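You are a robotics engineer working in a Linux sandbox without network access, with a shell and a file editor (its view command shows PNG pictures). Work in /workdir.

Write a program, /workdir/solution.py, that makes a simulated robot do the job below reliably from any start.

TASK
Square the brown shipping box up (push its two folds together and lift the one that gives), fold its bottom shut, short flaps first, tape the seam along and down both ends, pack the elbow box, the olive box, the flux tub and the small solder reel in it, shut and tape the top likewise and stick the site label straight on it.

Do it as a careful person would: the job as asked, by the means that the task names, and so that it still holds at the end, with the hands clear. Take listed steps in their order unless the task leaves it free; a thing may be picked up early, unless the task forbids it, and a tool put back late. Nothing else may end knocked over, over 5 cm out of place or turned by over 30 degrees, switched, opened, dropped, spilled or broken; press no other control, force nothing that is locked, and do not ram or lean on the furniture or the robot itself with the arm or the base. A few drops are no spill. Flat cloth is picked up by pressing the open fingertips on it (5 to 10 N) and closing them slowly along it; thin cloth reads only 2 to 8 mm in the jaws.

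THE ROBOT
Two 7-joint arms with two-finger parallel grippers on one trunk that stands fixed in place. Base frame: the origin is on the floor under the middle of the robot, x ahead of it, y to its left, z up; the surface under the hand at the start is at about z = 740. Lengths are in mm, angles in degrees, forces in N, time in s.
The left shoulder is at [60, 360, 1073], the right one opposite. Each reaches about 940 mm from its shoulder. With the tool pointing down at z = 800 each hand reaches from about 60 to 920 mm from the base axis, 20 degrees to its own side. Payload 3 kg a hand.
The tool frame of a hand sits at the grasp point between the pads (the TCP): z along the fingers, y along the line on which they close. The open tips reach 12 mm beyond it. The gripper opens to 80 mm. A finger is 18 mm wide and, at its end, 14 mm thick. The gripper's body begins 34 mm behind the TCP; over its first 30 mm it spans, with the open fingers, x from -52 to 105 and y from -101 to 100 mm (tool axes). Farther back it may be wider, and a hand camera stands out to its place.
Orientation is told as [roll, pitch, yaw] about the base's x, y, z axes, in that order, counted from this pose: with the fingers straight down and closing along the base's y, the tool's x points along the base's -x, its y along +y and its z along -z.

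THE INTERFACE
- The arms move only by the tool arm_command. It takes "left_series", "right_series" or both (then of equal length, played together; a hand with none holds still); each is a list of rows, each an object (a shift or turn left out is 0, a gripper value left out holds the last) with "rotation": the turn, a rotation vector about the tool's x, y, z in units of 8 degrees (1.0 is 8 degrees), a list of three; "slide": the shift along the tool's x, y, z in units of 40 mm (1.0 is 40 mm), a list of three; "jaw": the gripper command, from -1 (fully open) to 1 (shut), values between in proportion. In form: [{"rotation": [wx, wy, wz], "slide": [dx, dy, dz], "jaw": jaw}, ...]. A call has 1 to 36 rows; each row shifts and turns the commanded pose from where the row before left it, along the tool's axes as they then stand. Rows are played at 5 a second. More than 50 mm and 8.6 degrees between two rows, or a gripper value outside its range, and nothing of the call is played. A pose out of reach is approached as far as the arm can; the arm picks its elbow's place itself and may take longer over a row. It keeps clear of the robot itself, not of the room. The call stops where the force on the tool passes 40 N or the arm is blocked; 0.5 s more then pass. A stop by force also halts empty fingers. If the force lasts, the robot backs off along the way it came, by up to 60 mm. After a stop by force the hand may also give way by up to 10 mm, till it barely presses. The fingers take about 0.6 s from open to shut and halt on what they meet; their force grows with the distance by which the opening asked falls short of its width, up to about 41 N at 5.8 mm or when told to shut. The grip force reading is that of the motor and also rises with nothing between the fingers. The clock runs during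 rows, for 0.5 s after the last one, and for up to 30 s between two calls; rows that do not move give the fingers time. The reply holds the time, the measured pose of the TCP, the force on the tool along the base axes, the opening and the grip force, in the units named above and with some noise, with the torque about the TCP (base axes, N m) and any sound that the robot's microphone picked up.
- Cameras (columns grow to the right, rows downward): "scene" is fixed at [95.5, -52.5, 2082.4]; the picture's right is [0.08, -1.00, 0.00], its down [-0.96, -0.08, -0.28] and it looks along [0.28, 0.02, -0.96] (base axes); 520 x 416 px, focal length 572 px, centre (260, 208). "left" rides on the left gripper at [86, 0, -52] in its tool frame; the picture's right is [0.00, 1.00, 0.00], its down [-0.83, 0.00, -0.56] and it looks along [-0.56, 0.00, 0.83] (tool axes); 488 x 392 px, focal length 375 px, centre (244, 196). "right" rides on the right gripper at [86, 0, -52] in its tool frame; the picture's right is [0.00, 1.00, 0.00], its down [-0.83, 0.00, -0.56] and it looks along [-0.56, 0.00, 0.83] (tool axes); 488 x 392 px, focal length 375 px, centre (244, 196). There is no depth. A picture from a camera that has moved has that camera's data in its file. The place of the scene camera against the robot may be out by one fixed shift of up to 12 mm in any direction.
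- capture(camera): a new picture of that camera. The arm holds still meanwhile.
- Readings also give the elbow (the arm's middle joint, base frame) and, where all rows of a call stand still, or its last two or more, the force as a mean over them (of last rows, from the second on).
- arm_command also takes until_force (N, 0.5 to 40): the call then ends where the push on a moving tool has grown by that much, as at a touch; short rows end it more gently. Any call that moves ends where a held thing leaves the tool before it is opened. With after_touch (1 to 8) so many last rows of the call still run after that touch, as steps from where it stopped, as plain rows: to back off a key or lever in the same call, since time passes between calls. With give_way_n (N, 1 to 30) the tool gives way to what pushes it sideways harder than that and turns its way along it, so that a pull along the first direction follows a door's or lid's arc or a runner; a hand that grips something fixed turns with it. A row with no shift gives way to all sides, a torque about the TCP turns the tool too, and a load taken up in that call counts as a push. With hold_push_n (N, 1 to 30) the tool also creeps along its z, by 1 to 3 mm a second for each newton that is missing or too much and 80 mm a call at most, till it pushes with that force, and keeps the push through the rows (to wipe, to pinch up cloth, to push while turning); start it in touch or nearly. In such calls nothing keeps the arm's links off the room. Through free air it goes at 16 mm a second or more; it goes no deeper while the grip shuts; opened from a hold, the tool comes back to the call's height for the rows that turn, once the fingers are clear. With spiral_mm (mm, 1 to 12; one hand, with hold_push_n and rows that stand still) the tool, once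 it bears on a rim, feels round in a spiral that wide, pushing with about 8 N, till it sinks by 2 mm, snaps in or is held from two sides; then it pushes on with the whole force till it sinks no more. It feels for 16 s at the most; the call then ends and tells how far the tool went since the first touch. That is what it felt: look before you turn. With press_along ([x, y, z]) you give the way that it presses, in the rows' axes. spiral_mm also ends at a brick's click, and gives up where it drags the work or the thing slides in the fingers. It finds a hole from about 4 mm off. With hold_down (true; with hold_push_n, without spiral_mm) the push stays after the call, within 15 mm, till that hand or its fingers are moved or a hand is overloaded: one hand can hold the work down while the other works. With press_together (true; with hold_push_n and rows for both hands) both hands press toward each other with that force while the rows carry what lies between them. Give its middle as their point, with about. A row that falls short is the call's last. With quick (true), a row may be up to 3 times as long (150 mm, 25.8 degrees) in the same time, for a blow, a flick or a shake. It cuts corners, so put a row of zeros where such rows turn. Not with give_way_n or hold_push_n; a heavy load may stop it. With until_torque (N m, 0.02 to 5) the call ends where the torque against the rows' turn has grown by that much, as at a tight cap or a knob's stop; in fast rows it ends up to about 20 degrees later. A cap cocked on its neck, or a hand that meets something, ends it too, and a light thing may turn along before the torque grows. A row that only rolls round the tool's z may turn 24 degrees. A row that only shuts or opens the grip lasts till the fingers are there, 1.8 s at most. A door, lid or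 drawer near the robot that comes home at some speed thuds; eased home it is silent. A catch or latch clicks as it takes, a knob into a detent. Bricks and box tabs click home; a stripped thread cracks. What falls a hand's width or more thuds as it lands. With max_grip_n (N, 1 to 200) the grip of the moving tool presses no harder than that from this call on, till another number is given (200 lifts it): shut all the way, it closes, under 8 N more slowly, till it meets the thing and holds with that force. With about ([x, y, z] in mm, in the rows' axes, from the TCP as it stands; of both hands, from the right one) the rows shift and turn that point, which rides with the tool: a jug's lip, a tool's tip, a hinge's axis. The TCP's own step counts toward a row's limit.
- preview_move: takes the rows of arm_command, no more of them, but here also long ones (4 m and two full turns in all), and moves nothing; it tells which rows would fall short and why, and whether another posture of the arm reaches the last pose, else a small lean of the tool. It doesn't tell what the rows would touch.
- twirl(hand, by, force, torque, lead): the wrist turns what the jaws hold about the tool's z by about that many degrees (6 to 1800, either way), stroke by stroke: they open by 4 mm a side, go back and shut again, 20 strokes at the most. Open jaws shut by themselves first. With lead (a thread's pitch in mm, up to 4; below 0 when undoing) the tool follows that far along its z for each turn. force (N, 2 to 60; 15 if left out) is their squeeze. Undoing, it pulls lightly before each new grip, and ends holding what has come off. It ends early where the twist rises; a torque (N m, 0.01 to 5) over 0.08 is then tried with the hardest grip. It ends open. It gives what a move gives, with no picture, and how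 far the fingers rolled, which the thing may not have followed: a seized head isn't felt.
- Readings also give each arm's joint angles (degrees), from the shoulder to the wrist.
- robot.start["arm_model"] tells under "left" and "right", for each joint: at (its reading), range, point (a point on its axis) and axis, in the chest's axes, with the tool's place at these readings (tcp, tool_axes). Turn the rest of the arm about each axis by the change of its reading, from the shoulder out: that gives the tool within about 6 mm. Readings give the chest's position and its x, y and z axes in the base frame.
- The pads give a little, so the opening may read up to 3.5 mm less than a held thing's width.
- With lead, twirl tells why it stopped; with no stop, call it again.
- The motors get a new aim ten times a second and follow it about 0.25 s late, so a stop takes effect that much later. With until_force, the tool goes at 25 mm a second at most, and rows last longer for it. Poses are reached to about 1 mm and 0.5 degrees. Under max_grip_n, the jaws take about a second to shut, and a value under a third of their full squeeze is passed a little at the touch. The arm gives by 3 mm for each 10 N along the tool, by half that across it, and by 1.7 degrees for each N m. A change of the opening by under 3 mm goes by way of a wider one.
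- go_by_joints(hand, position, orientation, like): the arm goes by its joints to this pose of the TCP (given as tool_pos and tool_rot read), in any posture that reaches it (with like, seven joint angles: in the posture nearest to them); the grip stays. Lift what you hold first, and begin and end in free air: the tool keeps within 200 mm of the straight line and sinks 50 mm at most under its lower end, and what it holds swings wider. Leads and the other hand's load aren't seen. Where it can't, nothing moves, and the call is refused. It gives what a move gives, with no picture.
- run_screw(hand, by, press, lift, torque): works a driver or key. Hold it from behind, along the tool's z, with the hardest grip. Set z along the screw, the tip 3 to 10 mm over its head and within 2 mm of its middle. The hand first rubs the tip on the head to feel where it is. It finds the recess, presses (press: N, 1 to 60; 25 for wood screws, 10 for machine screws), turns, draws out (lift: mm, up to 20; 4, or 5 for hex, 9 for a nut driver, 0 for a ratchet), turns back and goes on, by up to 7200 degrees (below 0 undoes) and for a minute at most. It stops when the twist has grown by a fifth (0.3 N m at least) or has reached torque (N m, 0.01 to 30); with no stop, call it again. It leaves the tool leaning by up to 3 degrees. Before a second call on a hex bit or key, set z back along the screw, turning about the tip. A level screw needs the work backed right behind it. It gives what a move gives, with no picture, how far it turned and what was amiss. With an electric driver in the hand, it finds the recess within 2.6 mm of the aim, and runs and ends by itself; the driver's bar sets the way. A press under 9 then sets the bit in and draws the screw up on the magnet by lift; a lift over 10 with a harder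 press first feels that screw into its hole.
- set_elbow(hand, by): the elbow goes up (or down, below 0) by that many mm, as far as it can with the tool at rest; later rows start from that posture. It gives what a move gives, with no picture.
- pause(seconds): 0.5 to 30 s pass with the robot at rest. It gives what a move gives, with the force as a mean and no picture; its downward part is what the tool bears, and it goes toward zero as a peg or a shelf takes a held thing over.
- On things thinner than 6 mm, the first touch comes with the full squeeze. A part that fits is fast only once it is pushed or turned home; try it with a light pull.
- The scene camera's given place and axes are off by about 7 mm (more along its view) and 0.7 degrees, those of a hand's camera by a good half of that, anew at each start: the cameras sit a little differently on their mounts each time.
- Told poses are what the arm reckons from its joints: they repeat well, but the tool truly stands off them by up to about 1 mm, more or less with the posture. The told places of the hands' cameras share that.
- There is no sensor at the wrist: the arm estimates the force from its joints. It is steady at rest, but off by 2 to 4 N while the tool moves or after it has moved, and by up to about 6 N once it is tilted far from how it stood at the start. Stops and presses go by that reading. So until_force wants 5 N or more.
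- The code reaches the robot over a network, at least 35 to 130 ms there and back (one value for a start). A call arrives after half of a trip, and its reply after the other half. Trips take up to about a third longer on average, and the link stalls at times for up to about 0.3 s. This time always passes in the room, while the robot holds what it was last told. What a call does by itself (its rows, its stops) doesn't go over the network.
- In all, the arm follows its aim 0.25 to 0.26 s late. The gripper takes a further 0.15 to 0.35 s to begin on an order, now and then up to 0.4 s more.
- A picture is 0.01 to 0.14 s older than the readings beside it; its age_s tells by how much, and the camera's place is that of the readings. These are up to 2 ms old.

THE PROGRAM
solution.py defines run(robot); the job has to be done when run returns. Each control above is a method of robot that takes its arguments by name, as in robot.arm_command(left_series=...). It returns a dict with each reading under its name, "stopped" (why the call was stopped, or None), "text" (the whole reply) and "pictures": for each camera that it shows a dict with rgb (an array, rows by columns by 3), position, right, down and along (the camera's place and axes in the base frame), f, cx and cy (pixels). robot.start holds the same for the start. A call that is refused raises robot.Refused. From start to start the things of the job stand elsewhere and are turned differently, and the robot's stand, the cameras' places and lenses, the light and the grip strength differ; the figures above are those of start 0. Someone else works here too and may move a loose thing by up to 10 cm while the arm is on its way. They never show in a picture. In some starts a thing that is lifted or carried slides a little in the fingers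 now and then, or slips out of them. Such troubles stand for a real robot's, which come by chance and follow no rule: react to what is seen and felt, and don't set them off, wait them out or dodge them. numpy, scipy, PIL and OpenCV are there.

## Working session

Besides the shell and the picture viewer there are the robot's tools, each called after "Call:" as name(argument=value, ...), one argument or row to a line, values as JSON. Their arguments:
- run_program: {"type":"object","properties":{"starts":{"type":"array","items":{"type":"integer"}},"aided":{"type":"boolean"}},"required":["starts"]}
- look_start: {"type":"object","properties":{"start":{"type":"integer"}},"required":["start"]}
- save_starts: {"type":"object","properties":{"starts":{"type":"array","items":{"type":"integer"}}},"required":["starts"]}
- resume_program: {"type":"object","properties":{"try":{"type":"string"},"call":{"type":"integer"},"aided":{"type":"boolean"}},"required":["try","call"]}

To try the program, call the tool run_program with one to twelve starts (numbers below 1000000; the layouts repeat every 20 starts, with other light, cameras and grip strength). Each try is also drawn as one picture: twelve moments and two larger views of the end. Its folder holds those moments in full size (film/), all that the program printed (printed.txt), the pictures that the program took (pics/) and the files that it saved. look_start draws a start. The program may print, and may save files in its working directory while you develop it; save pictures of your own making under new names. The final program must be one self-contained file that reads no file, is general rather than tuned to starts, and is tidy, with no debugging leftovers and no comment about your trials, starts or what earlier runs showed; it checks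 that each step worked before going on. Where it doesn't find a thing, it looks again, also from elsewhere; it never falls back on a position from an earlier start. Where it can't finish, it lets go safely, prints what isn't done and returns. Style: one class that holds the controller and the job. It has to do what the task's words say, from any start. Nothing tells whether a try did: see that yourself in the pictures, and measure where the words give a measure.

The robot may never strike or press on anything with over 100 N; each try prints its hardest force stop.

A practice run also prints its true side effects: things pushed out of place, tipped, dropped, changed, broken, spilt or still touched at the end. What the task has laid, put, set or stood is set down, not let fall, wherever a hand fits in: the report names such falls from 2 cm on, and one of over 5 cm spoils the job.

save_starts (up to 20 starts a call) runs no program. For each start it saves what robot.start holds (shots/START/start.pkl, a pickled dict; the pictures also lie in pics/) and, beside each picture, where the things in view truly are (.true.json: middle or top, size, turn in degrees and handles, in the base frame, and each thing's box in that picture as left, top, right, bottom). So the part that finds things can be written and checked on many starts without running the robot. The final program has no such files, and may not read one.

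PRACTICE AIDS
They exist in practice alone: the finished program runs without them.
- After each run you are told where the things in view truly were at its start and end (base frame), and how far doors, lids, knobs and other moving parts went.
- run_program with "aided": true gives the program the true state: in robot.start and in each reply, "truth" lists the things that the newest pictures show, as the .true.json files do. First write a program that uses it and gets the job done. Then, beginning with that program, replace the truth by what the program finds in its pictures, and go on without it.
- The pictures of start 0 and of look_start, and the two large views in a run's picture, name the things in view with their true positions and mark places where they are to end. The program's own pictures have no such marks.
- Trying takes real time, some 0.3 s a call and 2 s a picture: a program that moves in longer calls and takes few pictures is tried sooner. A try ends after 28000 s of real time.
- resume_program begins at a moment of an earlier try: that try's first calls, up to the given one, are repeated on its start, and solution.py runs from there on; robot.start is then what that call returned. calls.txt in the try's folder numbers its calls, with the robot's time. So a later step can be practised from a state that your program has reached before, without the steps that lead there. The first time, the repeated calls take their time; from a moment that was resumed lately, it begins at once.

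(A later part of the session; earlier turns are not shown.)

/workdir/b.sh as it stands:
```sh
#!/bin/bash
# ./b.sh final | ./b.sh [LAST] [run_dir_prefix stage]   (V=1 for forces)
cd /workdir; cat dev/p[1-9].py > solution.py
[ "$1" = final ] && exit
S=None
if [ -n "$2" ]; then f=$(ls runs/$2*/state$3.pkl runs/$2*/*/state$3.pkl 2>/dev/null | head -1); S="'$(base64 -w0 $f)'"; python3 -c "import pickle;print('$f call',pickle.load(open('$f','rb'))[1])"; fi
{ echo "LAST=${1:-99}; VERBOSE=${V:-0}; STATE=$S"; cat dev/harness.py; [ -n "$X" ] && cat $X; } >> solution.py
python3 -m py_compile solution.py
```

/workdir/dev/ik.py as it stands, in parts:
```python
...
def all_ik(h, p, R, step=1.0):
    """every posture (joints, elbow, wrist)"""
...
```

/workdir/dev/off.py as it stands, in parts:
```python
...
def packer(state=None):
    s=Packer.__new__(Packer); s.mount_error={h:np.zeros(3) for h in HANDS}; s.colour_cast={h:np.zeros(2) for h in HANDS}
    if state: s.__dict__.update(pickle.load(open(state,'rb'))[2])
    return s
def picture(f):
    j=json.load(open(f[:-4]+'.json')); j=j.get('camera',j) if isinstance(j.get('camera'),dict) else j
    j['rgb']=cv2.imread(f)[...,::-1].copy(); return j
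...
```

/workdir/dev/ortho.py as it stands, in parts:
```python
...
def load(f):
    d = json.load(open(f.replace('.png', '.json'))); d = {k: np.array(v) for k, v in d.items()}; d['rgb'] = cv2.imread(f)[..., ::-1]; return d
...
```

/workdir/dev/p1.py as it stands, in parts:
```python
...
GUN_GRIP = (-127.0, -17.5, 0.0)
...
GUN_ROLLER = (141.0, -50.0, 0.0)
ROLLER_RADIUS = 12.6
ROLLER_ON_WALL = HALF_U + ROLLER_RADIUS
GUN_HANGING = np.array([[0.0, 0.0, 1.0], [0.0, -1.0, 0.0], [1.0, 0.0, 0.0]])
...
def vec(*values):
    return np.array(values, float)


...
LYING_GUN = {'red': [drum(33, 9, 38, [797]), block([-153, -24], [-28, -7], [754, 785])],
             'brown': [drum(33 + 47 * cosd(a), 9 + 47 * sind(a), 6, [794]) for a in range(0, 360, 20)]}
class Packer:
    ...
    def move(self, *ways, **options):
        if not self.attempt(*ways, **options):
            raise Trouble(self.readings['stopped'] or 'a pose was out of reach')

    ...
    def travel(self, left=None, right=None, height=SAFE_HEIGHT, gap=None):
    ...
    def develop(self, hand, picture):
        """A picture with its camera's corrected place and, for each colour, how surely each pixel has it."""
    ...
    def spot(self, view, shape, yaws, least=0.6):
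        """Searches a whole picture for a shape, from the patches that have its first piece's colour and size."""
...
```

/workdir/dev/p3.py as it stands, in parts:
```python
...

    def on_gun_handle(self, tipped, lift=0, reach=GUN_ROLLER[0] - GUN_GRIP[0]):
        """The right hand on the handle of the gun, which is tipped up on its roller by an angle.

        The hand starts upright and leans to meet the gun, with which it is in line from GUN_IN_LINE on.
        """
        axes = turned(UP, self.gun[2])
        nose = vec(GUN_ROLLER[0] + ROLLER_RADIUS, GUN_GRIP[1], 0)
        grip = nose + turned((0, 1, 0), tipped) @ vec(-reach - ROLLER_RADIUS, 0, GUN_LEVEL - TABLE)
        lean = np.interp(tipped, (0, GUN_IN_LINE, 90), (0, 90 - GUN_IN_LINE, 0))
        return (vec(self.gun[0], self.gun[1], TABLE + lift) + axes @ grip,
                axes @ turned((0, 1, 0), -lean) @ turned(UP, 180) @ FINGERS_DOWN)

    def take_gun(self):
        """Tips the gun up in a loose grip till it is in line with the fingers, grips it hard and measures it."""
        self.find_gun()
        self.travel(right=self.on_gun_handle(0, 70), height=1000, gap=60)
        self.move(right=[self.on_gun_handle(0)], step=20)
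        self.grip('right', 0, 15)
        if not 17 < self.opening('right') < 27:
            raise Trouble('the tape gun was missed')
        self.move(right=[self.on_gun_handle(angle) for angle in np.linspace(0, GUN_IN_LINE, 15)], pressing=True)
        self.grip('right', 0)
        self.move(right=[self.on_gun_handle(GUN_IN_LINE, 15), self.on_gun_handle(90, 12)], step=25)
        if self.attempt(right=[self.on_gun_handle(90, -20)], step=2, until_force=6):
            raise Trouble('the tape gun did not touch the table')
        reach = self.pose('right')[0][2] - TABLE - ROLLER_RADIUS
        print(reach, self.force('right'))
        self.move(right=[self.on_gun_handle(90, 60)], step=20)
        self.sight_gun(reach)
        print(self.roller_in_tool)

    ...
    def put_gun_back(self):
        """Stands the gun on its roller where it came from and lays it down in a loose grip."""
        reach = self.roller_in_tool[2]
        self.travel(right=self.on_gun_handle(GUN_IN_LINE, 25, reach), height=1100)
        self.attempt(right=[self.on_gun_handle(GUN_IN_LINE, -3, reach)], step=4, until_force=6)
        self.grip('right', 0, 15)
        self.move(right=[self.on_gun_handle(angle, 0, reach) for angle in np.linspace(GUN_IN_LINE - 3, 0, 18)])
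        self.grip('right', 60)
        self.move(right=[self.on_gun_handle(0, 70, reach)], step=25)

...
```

```bash
cd /workdir && cat dev/off.py && ls runs | tail -5 && ls runs/051 runs/051/pics
```

```text
# offline helpers: load saved pictures as views
import sys, json, pickle, numpy as np, cv2, glob, os
os.chdir('/workdir')
src=''.join(open(f).read() for f in sorted(glob.glob('dev/p[1-9].py')))
exec(src)
np.set_printoptions(suppress=True, precision=1, linewidth=200)
def packer(state=None):
    s=Packer.__new__(Packer); s.mount_error={h:np.zeros(3) for h in HANDS}; s.colour_cast={h:np.zeros(2) for h in HANDS}
    if state: s.__dict__.update(pickle.load(open(state,'rb'))[2])
    return s
def picture(f):
    j=json.load(open(f[:-4]+'.json')); j=j.get('camera',j) if isinstance(j.get('camera'),dict) else j
    j['rgb']=cv2.imread(f)[...,::-1].copy(); return j
def draw(s,f,view,shape,origin,axes,im=None):
    im=cv2.imread(f) if im is None else im
    for c,ps in shape.items():
        for p in ps:
            cv2.polylines(im,[cv2.convexHull(np.round(s.pixels(view,p@axes.T+origin)*16).astype(np.int32))],True,(255,255,0),1,cv2.LINE_AA,4)
    return im
047_start9
048_start9
049_start9
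050_start9
051_start9ls: cannot access 'runs/051': No such file or directory
ls: cannot access 'runs/051/pics': No such file or directory
```

```bash
cd /workdir && ls runs/051_start9 runs/051_start9/pics runs/051_start9/film; cat runs/051_start9/printed.txt | tail -50; tail -12 runs/051_start9/calls.txt | cut -c1-200; cat dev/layouts.py; cat dev/ik.py; cat dev/caps.py
```

```text
runs/051_start9:
calls.txt
film
film.png
pics
printed.txt
solution.py
state5.pkl
state6.pkl

runs/051_start9/film:
00_168s.png
01_178s.png
02_178s.png
03_188s.png
04_203s.png
05_214s.png
06_214s.png
07_229s.png
08_229s.png
09_243s.png
10_243s.png
11_245s.png

runs/051_start9/pics:
077_right.json
077_right.png
106_scene.json
106_scene.png
== 5 tape (call 58)
   roller [-156.1   10. ] [-159.4   13.5   -0.9] 21.8
   roller [-146.1  -55. ] [-146.3  -55.3   -0.2] 21.8
[65 press_on_wall:720] F [-0.2 -0.3  9.7] [ 0.   4.8 -3.8] 79.2 21.8
   roller [-118.1  -55. ] [-128.9  -54.6   -0. ] 21.8
[66 press_on_wall:720] F [ 0.1 -0.1  8.8] [ 0.1  4.8 -3.6] 79.2 22.2
   roller [-118.1  -55. ] [-130.   -54.8   -0.2] 22.2
[67 run_tape:738] heard: rip, rip
[67 run_tape:738] F [ 0.7 -0.5  9. ] [ 1.3  3.4 -4.7] 79.2 22.2
   roller [-118.1   -4. ] [-128.7   -3.9   -1.1] 22.2
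[68 run_tape:739] heard: rip, rip
[68 run_tape:739] F [0.8 0.2 9.3] [2.6 1.9 8.6] 79.2 21.8
   roller [-98.1   5.   -3. ] [-99.   11.4  -0.2] 21.8
[70 run_tape:741] heard: rip, rip, rip, rip
[70 run_tape:741] F [-2.5 -1.3 -1.6] [0.6 1.2 5.9] 79.5 21.8
   roller [ 60.   4. -25.] [54.1 11.1  0. ] 21.8
[73 run_tape:745] heard: rip, rip
[73 run_tape:745] F [-4.2  1.1 14.3] [0.7 0.7 1.6] 79.5 22.2
   roller [105.   0. -52.] [102.4   5.1  -1.5] 22.2
[74 run_tape:747] heard: rip
[74 run_tape:747] F [-3.7  3.1 12.2] [ 0.7 -1.6 -2.4] 79.5 22.2
   roller [139.1  -6.  -52. ] [142.9  -9.1  -0.7] 22.2
[75 press_on_wall:720] heard: rip
[75 press_on_wall:720] F [-3.7  3.5 12.4] [ 2.3 -6.3 -3.5] 79.5 22.2
   roller [122.1  -6.  -52. ] [130.5  -9.3   0.4] 22.2
[76 run_tape:751] heard: rip
[76 run_tape:751] F [-2.9  1.8 12.5] [ 0.3 -5.5 -3. ] 79.5 22.2
   roller [122.1 -50.  -52. ] [129.7 -52.1   0.8] 22.2
[77 run_tape:752] heard: snap
[77 run_tape:752] F [-2.4  1.6 12.7] [ 1.6 -3.2 -5. ] 79.5 22.6
   roller [125.1 -53.  -41. ] [129.5 -52.8  -0.6] 22.6
[78 run_tape:753] F [-2.3  1.2 11.4] [ 0.9 -0.1 -4.2] 79.5 22.6
   roller [201.1 -55.  -37. ] [201.7 -52.5   0.2] 22.6
   roller [256.1  20.  -20. ] [252.6  20.9  -0.8] 22.2
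== 6 put back (call 82)
[84 put_gun_back:681] STOP stopped in row 8 (right hand): the force on the tool changed by as much as was asked; the commanded pose now l [ 449.2  299.3 1149.7] [ 530.  -504.3 1010.2]
[88 put_gun_back:685] right hand out of reach, approached as far as the arm can: row 3 (row 3: the arm can't take that pose from this posture; short by 20.0 mm and 0.0 degrees)
[88 put_gun_back:685] LIMIT right [  53.    -3.8  -87.7  170.4  -22.6   10.6 -193. ]
TROUBLE a pose was out of reach ['put_gun_back:685']
77 220.2 s arm_command
78 222.2 s arm_command
79 223.5 s arm_command
80 224.7 s arm_command
81 228.7 s arm_command
82 228.7 s capture
83 231.1 s arm_command
84 233.6 s arm_command
85 234.9 s arm_command
86 240.2 s arm_command
87 243.1 s arm_command
88 244.7 s arm_command
import json, numpy as np, cv2
W=np.full((4*330,5*400,3),255,np.uint8)
for i in range(20):
    th={}
    for c in ['scene','left','right']:
        for t in json.load(open(f'shots/{i}/pics/000_{c}.true.json'))['things']: th[t['name']]=t
    ox,oy=i%5*400,i//5*330
    P=lambda p:(int(ox+160-p[1]/3.2),int(oy+330-(p[0]-50)/3.2))
    def rect(c,s,yaw,col):
        a=np.radians(yaw);e=np.array([np.cos(a),np.sin(a)]);f=np.array([-e[1],e[0]]);c=np.array(c[:2])
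        cv2.polylines(W,[np.array([P(c+e*s[0]/2*p+f*s[1]/2*q) for p,q in [(1,1),(1,-1),(-1,-1),(-1,1)]])],True,col,1)
    for n,t in th.items():
        if 'size' in t and 'brown' not in n: rect(t['centre'],t['size'],t['yaw'],(0,0,255) if 'gun' in n else (0,0,0))
    t=th['brown shipping box inside'];a=np.radians(t['yaw']);e=np.array([np.cos(a),np.sin(a)]);f=np.array([-e[1],e[0]])
    c=np.array(t['top'][:2])+f*45+e*85
    rect(c,(410,272),t['yaw'],(0,120,200))
    for y in (360,-360): cv2.circle(W,P((60,y)),4,(255,0,0),-1)
    cv2.putText(W,str(i),(ox+5,oy+20),0,0.6,(0,0,0))
    cv2.line(W,P((300,500)),P((300,-700)),(200,200,200))
    print(i,c.round(),t['yaw'],end=' | ')
cv2.imwrite('v/a.png',W)
LO = A(-164, -99, -164, 6, -164, -33, -209); HI = A(164, 99, 164, 174, 164, 179, 119)
def _rz(t):
    c, s, o = np.cos(t), np.sin(t), np.zeros_like(t); return np.stack([c, -s, o, s, c, o, o, o, o + 1], -1).reshape(-1, 3, 3)
def _ry(t):
    c, s, o = np.cos(t), np.sin(t), np.zeros_like(t); return np.stack([c, o, s, o, o + 1, o, -s, o, c], -1).reshape(-1, 3, 3)
def all_ik(h, p, R, step=1.0):
    """every posture (joints, elbow, wrist)"""
    if h == 'left':
        M = np.diag([1, -1, 1.0]); p = M @ p; R = M @ R @ M
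    S = A(60, -360, 1073); q7 = np.radians(np.arange(LO[6], HI[6], step))
    R6 = R @ _rz(-q7); W = p - 207 * R[:, 2] + 88 * R6[:, :, 0]; w = W - S
    a, b = math.hypot(316, 82.5), math.hypot(384, 82.5)
    cg = ((w ** 2).sum(1) - a * a - b * b) / (2 * a * b); ok = abs(cg) < 1
    q4 = np.arccos(np.clip(cg, -1, 1)) + math.atan2(82.5, 316) + math.atan2(82.5, 384)
    w4 = _ry(-q4) @ A(82.5, 0, 316) + A(-82.5, 0, 384); w6 = np.einsum('nji,nj->ni', R6, w)
    s5 = -w6[:, 1] / w4[:, 0]; ok &= abs(s5) <= 1; s5 = np.clip(s5, -1, 1); out = []
    for q5 in (np.arcsin(s5), (2 * np.pi - np.arcsin(s5)) % (2 * np.pi) - np.pi):
        q6 = np.arctan2(np.cos(q5) * w4[:, 0], w4[:, 2]) - np.arctan2(w6[:, 0], w6[:, 2]); q6 = (q6 + 1.5) % (2 * np.pi) - 1.5
        R3 = R6 @ _ry(-q6) @ _rz(-q5) @ _ry(-q4); E = S + R3 @ A(82.5, 0, 316)
        for sg in (1, -1):
            q2 = sg * np.arccos(np.clip(R3[:, 2, 2], -1, 1)); q1 = np.arctan2(sg * R3[:, 1, 2], sg * R3[:, 0, 2]); q3 = np.arctan2(sg * R3[:, 2, 1], -sg * R3[:, 2, 0])
            out.append(np.c_[np.degrees(np.c_[q1, q2, q3, q4, q5, q6, q7]), E, W][ok])
    o = np.vstack(out); m = np.minimum(o[:, :7] - LO, HI - o[:, :7]).min(1)
    o = np.c_[o, m][m > 0]
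    if h == 'left': o[:, [8, 11]] *= -1
    return o
def best_path(h, poses, zmin=860, q0=None, jump=22, step=2.0):
    """the continuous posture path with the greatest least margin"""
    prev = None; hist = []
    for k, (p, R) in enumerate(poses):
        o = all_ik(h, p, R, step); o = o[(o[:, 9] > zmin + 20) & (o[:, 12] > zmin)]
        if k == 0 and q0 is not None: o = o[abs(o[:, 3:7] - q0[3:7]).max(1) < 40]
        if not len(o): return -k - 100, None
        sc = o[:, 13]; arg = None
        if prev is not None:
            near = (abs(o[:, None, 3:7] - prev[None, :, 3:7]).max(2) < jump) & (np.linalg.norm(o[:, None, 7:10] - prev[None, :, 7:10], axis=2) < 90)
            M = np.where(near, ps[None], -1); arg = M.argmax(1); sc = np.minimum(sc, M.max(1))
            if sc.max() < 0: return -k, None
        prev, ps = o, sc; hist.append((o, arg))
    i = ps.argmax(); best = ps[i]; qs = []
    for o, arg in hist[::-1]:
        qs.append(o[i]); i = arg[i] if arg is not None else 0
    return best, np.array(qs[::-1])
def dense(ws, step=40, turn=10):
    out = [ws[0]]
    for (p0, R0_), (p1, R1) in zip(ws, ws[1:]):
        n = max(1, math.ceil(np.linalg.norm(p1 - p0) / step), math.ceil(ang(R0_, R1) / turn)); rv = Rot.from_matrix(R0_.T @ R1).as_rotvec()
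        out += [(p0 + (p1 - p0) * i / n, R0_ @ Rot.from_rotvec(rv * i / n).as_matrix()) for i in range(1, n + 1)]
    return out
import sys; sys.path.insert(0,'/workdir/dev')
from base import *
exec(open('/workdir/dev/ik.py').read())
def seg(a,b,r,n): return [np.r_[a+(b-a)*t, r] for t in np.linspace(0,1,n)]
HAND=np.array([(0,y,-62,30) for y in (-72,-36,0,36,72)]+[(-35,0,-62,20),(55,0,-60,22),(86,0,-52,24),(0,0,-110,45),(0,0,-160,50),(0,0,-207,52)]+[(0,y,z,11) for y in (-47,47) for z in (2,-18)],float)
def spheres(h,p,R,o,side=1):
    S=A(60,360 if h=='left' else -360,1073); E,W=o[7:10],o[10:13]
    x6=unit(p-207*R[:,2]-W); a6=np.cross(x6,R[:,2]); f=unit(W-E)
    a4=unit(np.cross(E-S,W-E))
    s=seg(S,E,62,5)+seg(E-a4*55,E+a4*55,60,3)+seg(E,E+f*190,58,4)+seg(E+f*190,W+side*a6*75,42,5)+seg(W,W+side*a6*75,52,2)
    return np.vstack([s,np.c_[HAND[:,:3]@R.T+p,HAND[:,3]]])
GUN=np.array([(x,-17,0,19) for x in range(-140,-20,25)]+[(33+32*cosd(a),9+32*sind(a),z,24) for a in range(0,360,45) for z in (-8,8)]+[(x,y,z,15) for x,y in ((141,-50),(100,-45),(110,-20),(60,-45)) for z in (-16,16)],float)
def dist(a,b,arg=False):
    d=np.linalg.norm(a[:,None,:3]-b[None,:,:3],axis=2)-a[:,None,3]-b[None,:,3]
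    return (d.min(),np.unravel_index(d.argmin(),d.shape)) if arg else d.min()
def gunpose(C,T,s,h,gam,om,flip):
    GT=np.column_stack([A(-cosd(om),0,sind(om)),A(0,1,0),A(-sind(om),0,-cosd(om))])
    if flip: GT=np.diag([-1,-1,1.])@GT
    gx=-UP*cosd(gam)+T*sind(gam); gy=-T*cosd(gam)-UP*sind(gam); G=np.column_stack([gx,gy,np.cross(gx,gy)])
    o=C+T*s+UP*h-G@A(141,-50,0)
    return o+G@A(-133,-17,0), G@GT.T, np.c_[GUN[:,:3]@G.T+o,GUN[:,3]]
def holdpose(C,u,h,d,t,az):
    v=np.cross(UP,u); w=u*cosd(az)+v*sind(az); R=frame(w*sind(t)-UP*cosd(t),UP)
    return C+u*d+UP*h-R@A(-9,0,12),R
if __name__=='__main__':
    for (pl,Rl,ql,pr,qr) in [(A(431.9,-174.7,988.3),None,A(-2.7,27.5,59.1,119.8,-87.8,26.6,-98.1),A(420.6,48.2,1167.5),A(20.2,-2.5,29.4,107.3,0.8,72.8,43.9))]:
        u=A(sind(5.5),-cosd(5.5),0); C=A(438,-119.5,930.5)
        _,Rl=holdpose(C,u,0,55,40,45); _,Rr,g=gunpose(C,u,-160,-39,0,92,0)
        ol=all_ik('left',pl,Rl); ol=ol[np.linalg.norm(ol[:,7:10]-A(247,298,1334),axis=1).argmin()]
        orr=all_ik('right',pr,Rr); orr=orr[np.linalg.norm(orr[:,7:10]-A(100,-302,1392),axis=1).argmin()]
        print(ol,orr)
        for sl in (1,-1):
            print(sl,dist(spheres('left',pl,Rl,ol,sl),spheres('right',pr,Rr,orr),True),dist(spheres('left',pl,Rl,ol,sl),g,True))
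```

```bash
cd /workdir && python3 dev/layouts.py && python3 -c "
import cv2
a=cv2.imread('runs/051_start9/pics/106_scene.png'); cv2.imwrite('v/b.png',cv2.resize(a,None,fx=2,fy=2,interpolation=cv2.INTER_CUBIC))"
```

```text
0 [ 452. -221.] -73.0 | 1 [ 576. -292.] -87.0 | 2 [ 491. -126.] -98.0 | 3 [ 468. -254.] -74.0 | 4 [ 723. -236.] -66.0 | 5 [ 444. -298.] -83.0 | 6 [ 503. -232.] -87.0 | 7 [ 497. -235.] -64.0 | 8 [ 492. -200.] -80.0 | 9 [ 445. -170.] -90.0 | 10 [ 483. -163.] -72.0 | 11 [ 476. -172.] -86.0 | 12 [ 449. -181.] -102.0 | 13 [ 476. -173.] -114.0 | 14 [ 417. -120.] -92.0 | 15 [ 441. -286.] -104.0 | 16 [ 547. -259.] -63.0 | 17 [ 445. -220.] -90.0 | 18 [ 540. -117.] -75.0 | 19 [ 488. -277.] -114.0 | 
```

View /workdir/v/a.png

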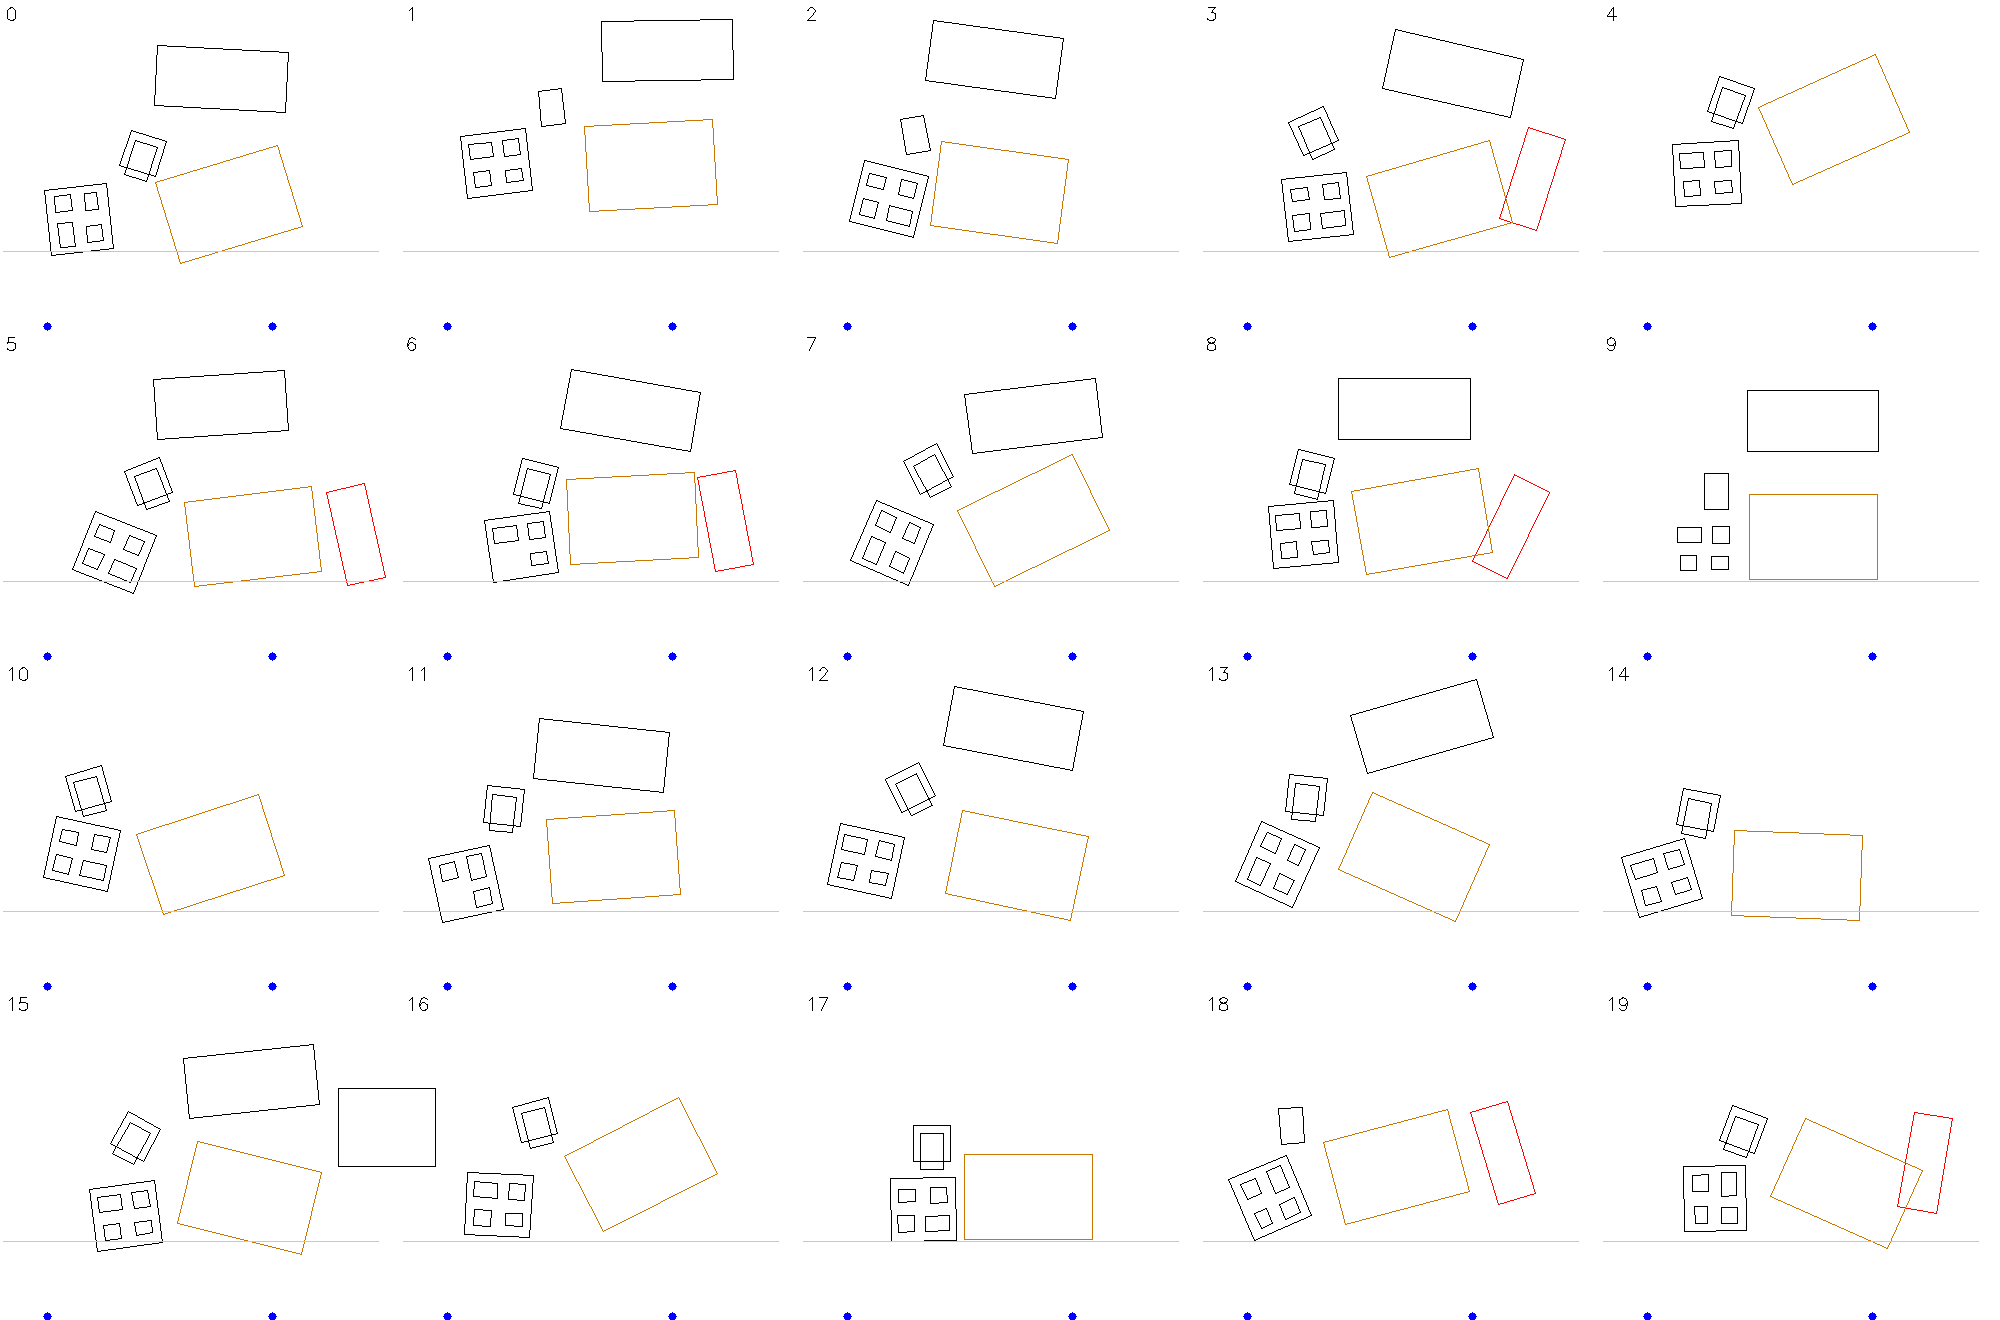

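View /workdir/v/b.png

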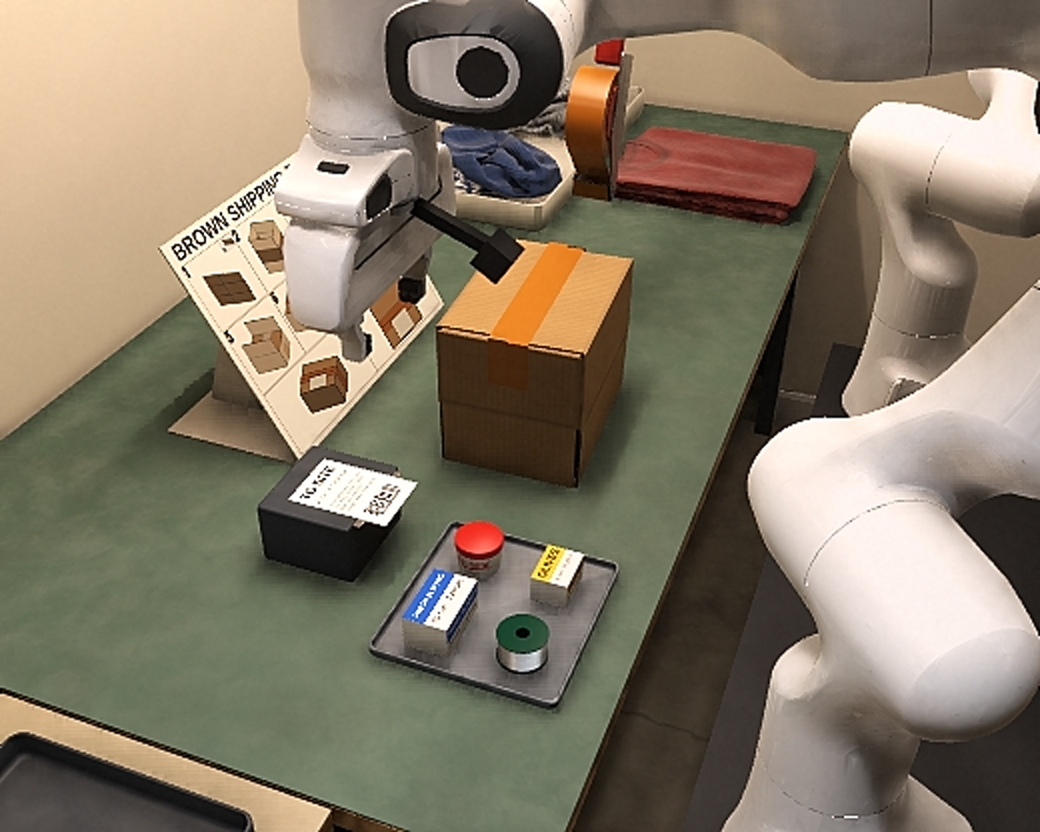

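```bash
cd /workdir && cat > dev/g20.py <<'E'
exec(open('/workdir/dev/off.py').read())
s=packer(); s.mount_error['scene']=np.zeros(3); s.colour_cast['scene']=np.zeros(2)
out={}
for i in range(20):
    r=[]
    for c in ('scene','right'):
        v=s.develop(c,picture(f'shots/{i}/pics/000_{c}.png'))
        p=s.spot(v,{'red':LYING_GUN['red'],'brown':LYING_GUN['brown']},range(-60,61,8),0.3)
        t=[t for t in json.load(open(f'shots/{i}/pics/000_{c}.true.json'))['things'] if 'gun' in t['name']]
        r.append((p, [(x['centre'],x['yaw']) for x in t]))
    print(i,*r)
E
python3 dev/g20.py
```

```text
0 (array([ 557. , -580.4,   64.6]), []) (None, [])
1 (None, []) (None, [])
2 (None, []) (None, [])
3 (None, [([533.0, -552.0, 769.0], -18.0)]) (None, [([533.0, -552.0, 769.0], -18.0)])
4 (None, []) (None, [])
5 (array([ 456.4, -615.4,   14. ]), [([451.0, -627.0, 769.0], 13.0)]) (None, [([451.0, -627.0, 769.0], 13.0)])
6 (array([ 479.1, -522.7,   11.3]), [([495.0, -530.0, 769.0], 11.0)]) (None, [([495.0, -530.0, 769.0], 11.0)])
7 (None, []) (None, [])
8 (array([ 475.3, -469.8,  -25.4]), [([477.0, -483.0, 769.0], -26.0)]) (None, [([477.0, -483.0, 769.0], -26.0)])
9 (array([ 471.4, -464.8,   -0.3]), []) (None, [])
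10 (None, []) (None, [])
11 (array([ 534.9, -441.4,    2.6]), []) (None, [])
12 (None, []) (None, [])
13 (array([ 551.8, -520.4,  -19.3]), []) (None, [])
14 (None, []) (None, [])
15 (array([ 462.8, -586.3,    0. ]), []) (None, [])
16 (None, []) (None, [])
17 (None, []) (None, [])
18 (None, [([584.0, -458.0, 769.0], 17.0)]) (None, [([584.0, -458.0, 769.0], 17.0)])
19 (None, [([553.0, -529.0, 769.0], -10.0)]) (None, [([553.0, -529.0, 769.0], -10.0)])
```

```bash
cd /workdir && sed -n 1,25p dev/base.py && cat > dev/k9.py <<'E'
exec(open('/workdir/dev/off.py').read())
import math
A=vec
exec(open('/workdir/dev/ik.py').read())
s=packer()
for yaw in (-25,0,25):
  print('yaw',yaw)
  for x in (400,420,440,460,480,520):
    row=[]
    for y in (-400,-440,-480,-520,-560,-620):
        s.gun=vec(x,y,yaw); m=[]
        for lift in (0,45):
            o=all_ik('right',*s.on_gun_handle(0,lift)); o=o[o[:,9]>880]
            m.append(o[:,13].max() if len(o) else -1)
        row.append('%3.0f/%3.0f'%tuple(m))
    print(x,*row)
E
python3 dev/k9.py
```

```text
import numpy as np, cv2, math
from scipy.spatial.transform import Rotation as Rot
np.set_printoptions(suppress=True, precision=1, linewidth=200)
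R0 = np.diag([-1.0, 1.0, -1.0])
UP = np.array([0, 0, 1.0])
def A(*v): return np.array(v, float)
def unit(v):
    v = np.asarray(v, float); return v / np.linalg.norm(v)
def rpy(r=0, p=0, y=0):
    return Rot.from_euler('xyz', [r, p, y], degrees=True).as_matrix() @ R0
def to_rpy(R):
    return Rot.from_matrix(R @ R0).as_euler('xyz', degrees=True)
def rot(axis, deg):
    return Rot.from_rotvec(unit(axis) * math.radians(deg)).as_matrix()
def frame(z, x):
    z = unit(z); x = unit(np.asarray(x, float) - np.dot(x, z) * z)
    return np.column_stack([x, np.cross(z, x), z])
def ang(Ra, Rb): return math.degrees(Rot.from_matrix(Ra.T @ Rb).magnitude())
def sind(a): return math.sin(math.radians(a))
def cosd(a): return math.cos(math.radians(a))
def jaw_of(gap): return float(np.clip(1 - gap / 40, -1, 1))
class Ctl:
    def __init__(s, robot):
        s.r = robot; s.last = {}; s.truth = {}; s.quiet = False
        s.note(robot.start); s.cmd = {h: s.pose(h) for h in ('left', 'right')}
yaw -25
400  16/ 15  17/ 15  18/ 16  21/ 15  20/ 13  16/ 11
420  19/ 16  20/ 16  21/ 15  21/ 13  18/ 12  17/ 13
440  22/ 14  22/ 14  20/ 13  19/ 12  16/ 10  19/ 16
460  20/ 13  19/ 12  18/ 12  17/ 10  16/ 13  21/ 18
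480  17/ 11  17/ 11  16/ 11  16/ 13  19/ 15  24/ 21
520  18/ 15  19/ 16  20/ 17  22/ 19  24/ 22  29/ 27
yaw 0
400  17/ 15  19/ 16  22/ 15  20/ 13  16/ 10  20/ 17
420  20/ 16  22/ 15  20/ 13  18/ 11  15/ 12  22/ 20
440  22/ 14  20/ 13  18/ 12  16/ 10  18/ 15  24/ 22
460  19/ 12  18/ 12  16/ 10  17/ 13  20/ 17  27/ 24
480  17/ 11  16/ 11  16/ 13  19/ 16  23/ 20  29/ 27
520  18/ 15  20/ 17  22/ 19  25/ 22  28/ 26  34/ 32
yaw 25
400  22/ 14  20/ 13  17/ 11  17/ 14  21/ 18  29/ 26
420  20/ 13  18/ 11  15/ 12  19/ 16  23/ 21  31/ 29
440  18/ 11  16/ 11  18/ 14  21/ 18  25/ 23  33/ 31
460  16/ 11  17/ 14  20/ 17  24/ 21  28/ 25  35/ 33
480  17/ 14  20/ 17  23/ 20  26/ 24  30/ 28  37/ 35
520  23/ 21  26/ 23  28/ 26  32/ 30  36/ 34  42/ 40
```

```bash
cd /workdir && cat > dev/k9.py <<'E'
exec(open('/workdir/dev/off.py').read())
import math
A=vec
exec(open('/workdir/dev/ik.py').read())
s=packer()
for g in ((465,-489,0),(420,-440,0),(477,-483,-26)):
    s.gun=vec(*g); print(g)
    for lift in (0,45):
        o=all_ik('right',*s.on_gun_handle(0,lift),step=8); o=o[(o[:,9]>880)&(o[:,13]>3)&(abs(o[:,0])<100)]
        o=o[np.lexsort((o[:,6],o[:,4]>0))]
        print(np.round(o[:,[0,1,2,3,4,5,6,7,8,9,13]]).astype(int))
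E
python3 dev/k9.py | head -90; grep -n "LIMIT" runs/048_start9/printed.txt
```

```text
(465, -489, 0)
[[ -29   13   -1  168   -9   -1 -201  192 -436 1362    6]
 [ -32   13   -1  167  -20   -1 -193  189 -443 1361    7]
 [ -35   14   -1  167  -31    0 -185  186 -451 1360    7]
 [ -40   14    2  165  -42    1 -177  181 -460 1359    9]
 [ -48   15    7  164  -52    2 -169  174 -472 1358   10]
 [ -60   16   17  162  -63    5 -161  162 -489 1355   12]
 [ -81   20   36  160  -75   12 -153  134 -521 1347   14]
 [  99  -20 -144  160  -75   12 -153  134 -521 1347   14]
 [  46  -82 -109  160 -105   76 -153 -103 -642 1092   14]
 [  13   35  -52  148 -107  -28 -105  291 -375 1303    5]
 [   4   31  -44  146 -116  -23  -97  276 -401 1314   10]
 [  -1   29  -37  144 -124  -21  -89  268 -415 1318   12]
 [  -6   28  -32  143 -132  -19  -81  263 -426 1320   14]
 [ -10   27  -27  141 -140  -18  -73  260 -433 1321   15]
 [ -14   27  -22  140 -147  -18  -65  257 -440 1321   15]
 [ -17   26  -17  139 -154  -17  -57  255 -445 1321   10]
 [ -38   26   15  139  156  -17   -1  241 -472 1321    8]
 [ -41   27   20  140  149  -18    7  238 -476 1321   15]
 [ -44   27   25  141  142  -18   15  235 -482 1321   15]
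 [ -48   28   30  142  135  -19   23  231 -488 1320   14]
 [ -53   28   36  144  127  -20   31  225 -497 1319   13]
 [ -58   30   42  145  119  -22   39  219 -510 1316   11]
 [ -65   33   49  147  110  -26   47  208 -532 1308    7]
 [  35   23  -44  160   79   16   95  239 -304 1340   14]
 [  74   70  -71  160  101   64   95  220  -88 1156   14]
 [  10   17  -22  162   66    7  103  227 -362 1354   12]
 [  -4   15  -10  163   55    3  111  219 -386 1357    8]]
[[ -94    2   63  170  -10    9 -201  130 -412 1388    4]
 [  86   -2 -117  170  -10    9 -201  130 -412 1388    4]
 [  74   -4 -108  170  -21   10 -193  123 -426 1387    4]
 [  69   -6 -106  169  -33   11 -185  113 -442 1385    5]
 [  65  -10 -105  168  -44   13 -177  101 -461 1381    6]
 [  61  -15 -104  166  -56   18 -169   82 -487 1373    8]
 [  56  -24 -102  164  -68   26 -161   47 -526 1354   10]
 [  15   26  -53  144 -131  -28  -81  255 -378 1335    5]
 [   8   24  -46  143 -139  -26  -73  246 -393 1339    7]
 [   2   22  -38  142 -146  -25  -65  240 -404 1342    8]
 [  -4   21  -30  141 -154  -24  -57  235 -415 1343    9]
 [ -49   20   28  140  156  -23   -1  205 -471 1344    8]
 [ -56   22   36  141  149  -24    7  200 -480 1342    9]
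 [ -62   23   43  142  141  -25   15  194 -491 1340    8]
 [ -68   25   51  144  133  -27   23  187 -505 1336    6]
 [  70   29  -79  164   72   30  103  194 -231 1342   10]
 [  65   17  -76  166   59   19  111  180 -294 1369    8]]
(420, -440, 0)
[[  -7   16  -33  169  -74   -9 -145  205 -422 1359    5]
 [  46  -64 -111  169 -106   60 -145  -89 -628 1186    5]
 [  -9   16  -31  167  -83   -8 -137  206 -427 1358    7]
 [  68  -31 -119  167  -97   27 -137   53 -570 1323    7]
 [  -5   18  -35  163  -97  -11 -121  220 -421 1351   11]
 [  -7   19  -32  161 -105  -10 -113  220 -425 1350   13]
 [  -9   19  -30  159 -112  -10 -105  222 -427 1348   15]
 [ -10   19  -28  158 -119  -10  -97  224 -429 1347   16]
 [ -12   20  -25  156 -126  -10  -89  226 -431 1345   18]
 [ -13   20  -22  154 -133  -10  -81  228 -432 1344   20]
 [ -15   20  -20  153 -140  -10  -73  229 -433 1343   21]
 [ -16   20  -17  152 -146  -10  -65  231 -433 1341   18]
 [ -17   21  -14  151 -153  -10  -57  232 -434 1341   11]
 [ -18   21  -11  150 -159  -10  -49  233 -434 1340    5]
 [ -27   21   12  150  156  -10    7  234 -431 1340    8]
 [ -29   21   15  151  150  -10   15  233 -431 1341   14]
 [ -30   20   18  152  143  -10   23  232 -430 1342   21]
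 [ -31   20   21  154  137  -10   31  230 -429 1343   20]
 [ -33   20   24  155  130  -10   39  228 -429 1344   19]
 [ -34   20   26  157  123  -10   47  226 -428 1346   17]
 [ -36   19   29  158  116  -10   55  223 -428 1347   16]
 [ -37   19   31  160  109  -10   63  221 -428 1349   14]
 [ -39   19   34  162  102  -10   71  217 -429 1351   12]
 [ -44   19   38  164   94  -11   79  213 -436 1351   10]
 [ -28   15   24  166   88   -6   87  213 -404 1358    8]
 [  10   14  -11  166   92    3   87  216 -349 1360    8]
 [ -38   16   32  168   79   -9   95  208 -418 1358    6]
 [  79   46  -67  168  101   42   95  183 -131 1270    6]
 [ -39   15   33  170   70   -9  103  205 -420 1360    4]
 [  93   75  -68  170  110   72  103  117  -42 1123    4]
 [ -87  -75  112  170  110   72  103  117  -42 1123    4]]
[[  35   25  -72  160 -116  -27  -97  233 -334 1349    6]
 [  30   21  -66  158 -124  -23  -89  223 -354 1356   10]
 [  24   18  -60  156 -131  -21  -81  216 -368 1360   12]
 [  18   16  -52  155 -138  -20  -73  211 -379 1362   13]
 [  12   15  -45  154 -145  -19  -65  208 -387 1363   14]
 [   6   14  -37  153 -152  -18  -57  206 -394 1363   12]
 [   0   13  -29  152 -158  -18  -49  203 -401 1364    6]
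 [ -48   14   32  152  156  -18    7  188 -436 1363    8]
 [ -54   15   40  153  149  -18   15  185 -442 1363   15]
 [ -60   16   48  154  142  -19   23  182 -450 1362   14]
 [ -66   17   56  155  135  -20   31  178 -459 1361   13]
 [ -72   19   62  157  128  -22   39  173 -471 1359   11]
 [ -78   22   69  159  120  -24   47  167 -488 1354    9]
26:[50 travel:249] LIMIT right [  39.3  -21.   -82.1  167.2  -53.6   26.3 -172.1]
```

```bash
cd /workdir && python3 - <<'E'
import re
p=open('dev/p3.py').read()
p=p.replace("""        self.travel(right=self.on_gun_handle(0, 70), height=1000, gap=60)
""","""        self.travel(right=self.on_gun_handle(0, 70, GUN_REACH - 70), height=1000, gap=60)
""").replace("reach=GUN_ROLLER[0] - GUN_GRIP[0]):","reach=GUN_REACH):").replace("self.move(right=[self.on_gun_handle(0, 70, reach)], step=25)","self.move(right=[self.on_gun_handle(0, 70, reach - 70)], step=25)")
open('dev/p3.py','w').write(p)
p=open('dev/p1.py').read()
p=p.replace("ROLLER_RADIUS = 12.6\n","GUN_REACH = GUN_ROLLER[0] - GUN_GRIP[0]\nROLLER_RADIUS = 12.6\n")
open('dev/p1.py','w').write(p)
E
V=1 ./b.sh 99 051 6
```

```text
runs/051_start9/state6.pkl call 82
```

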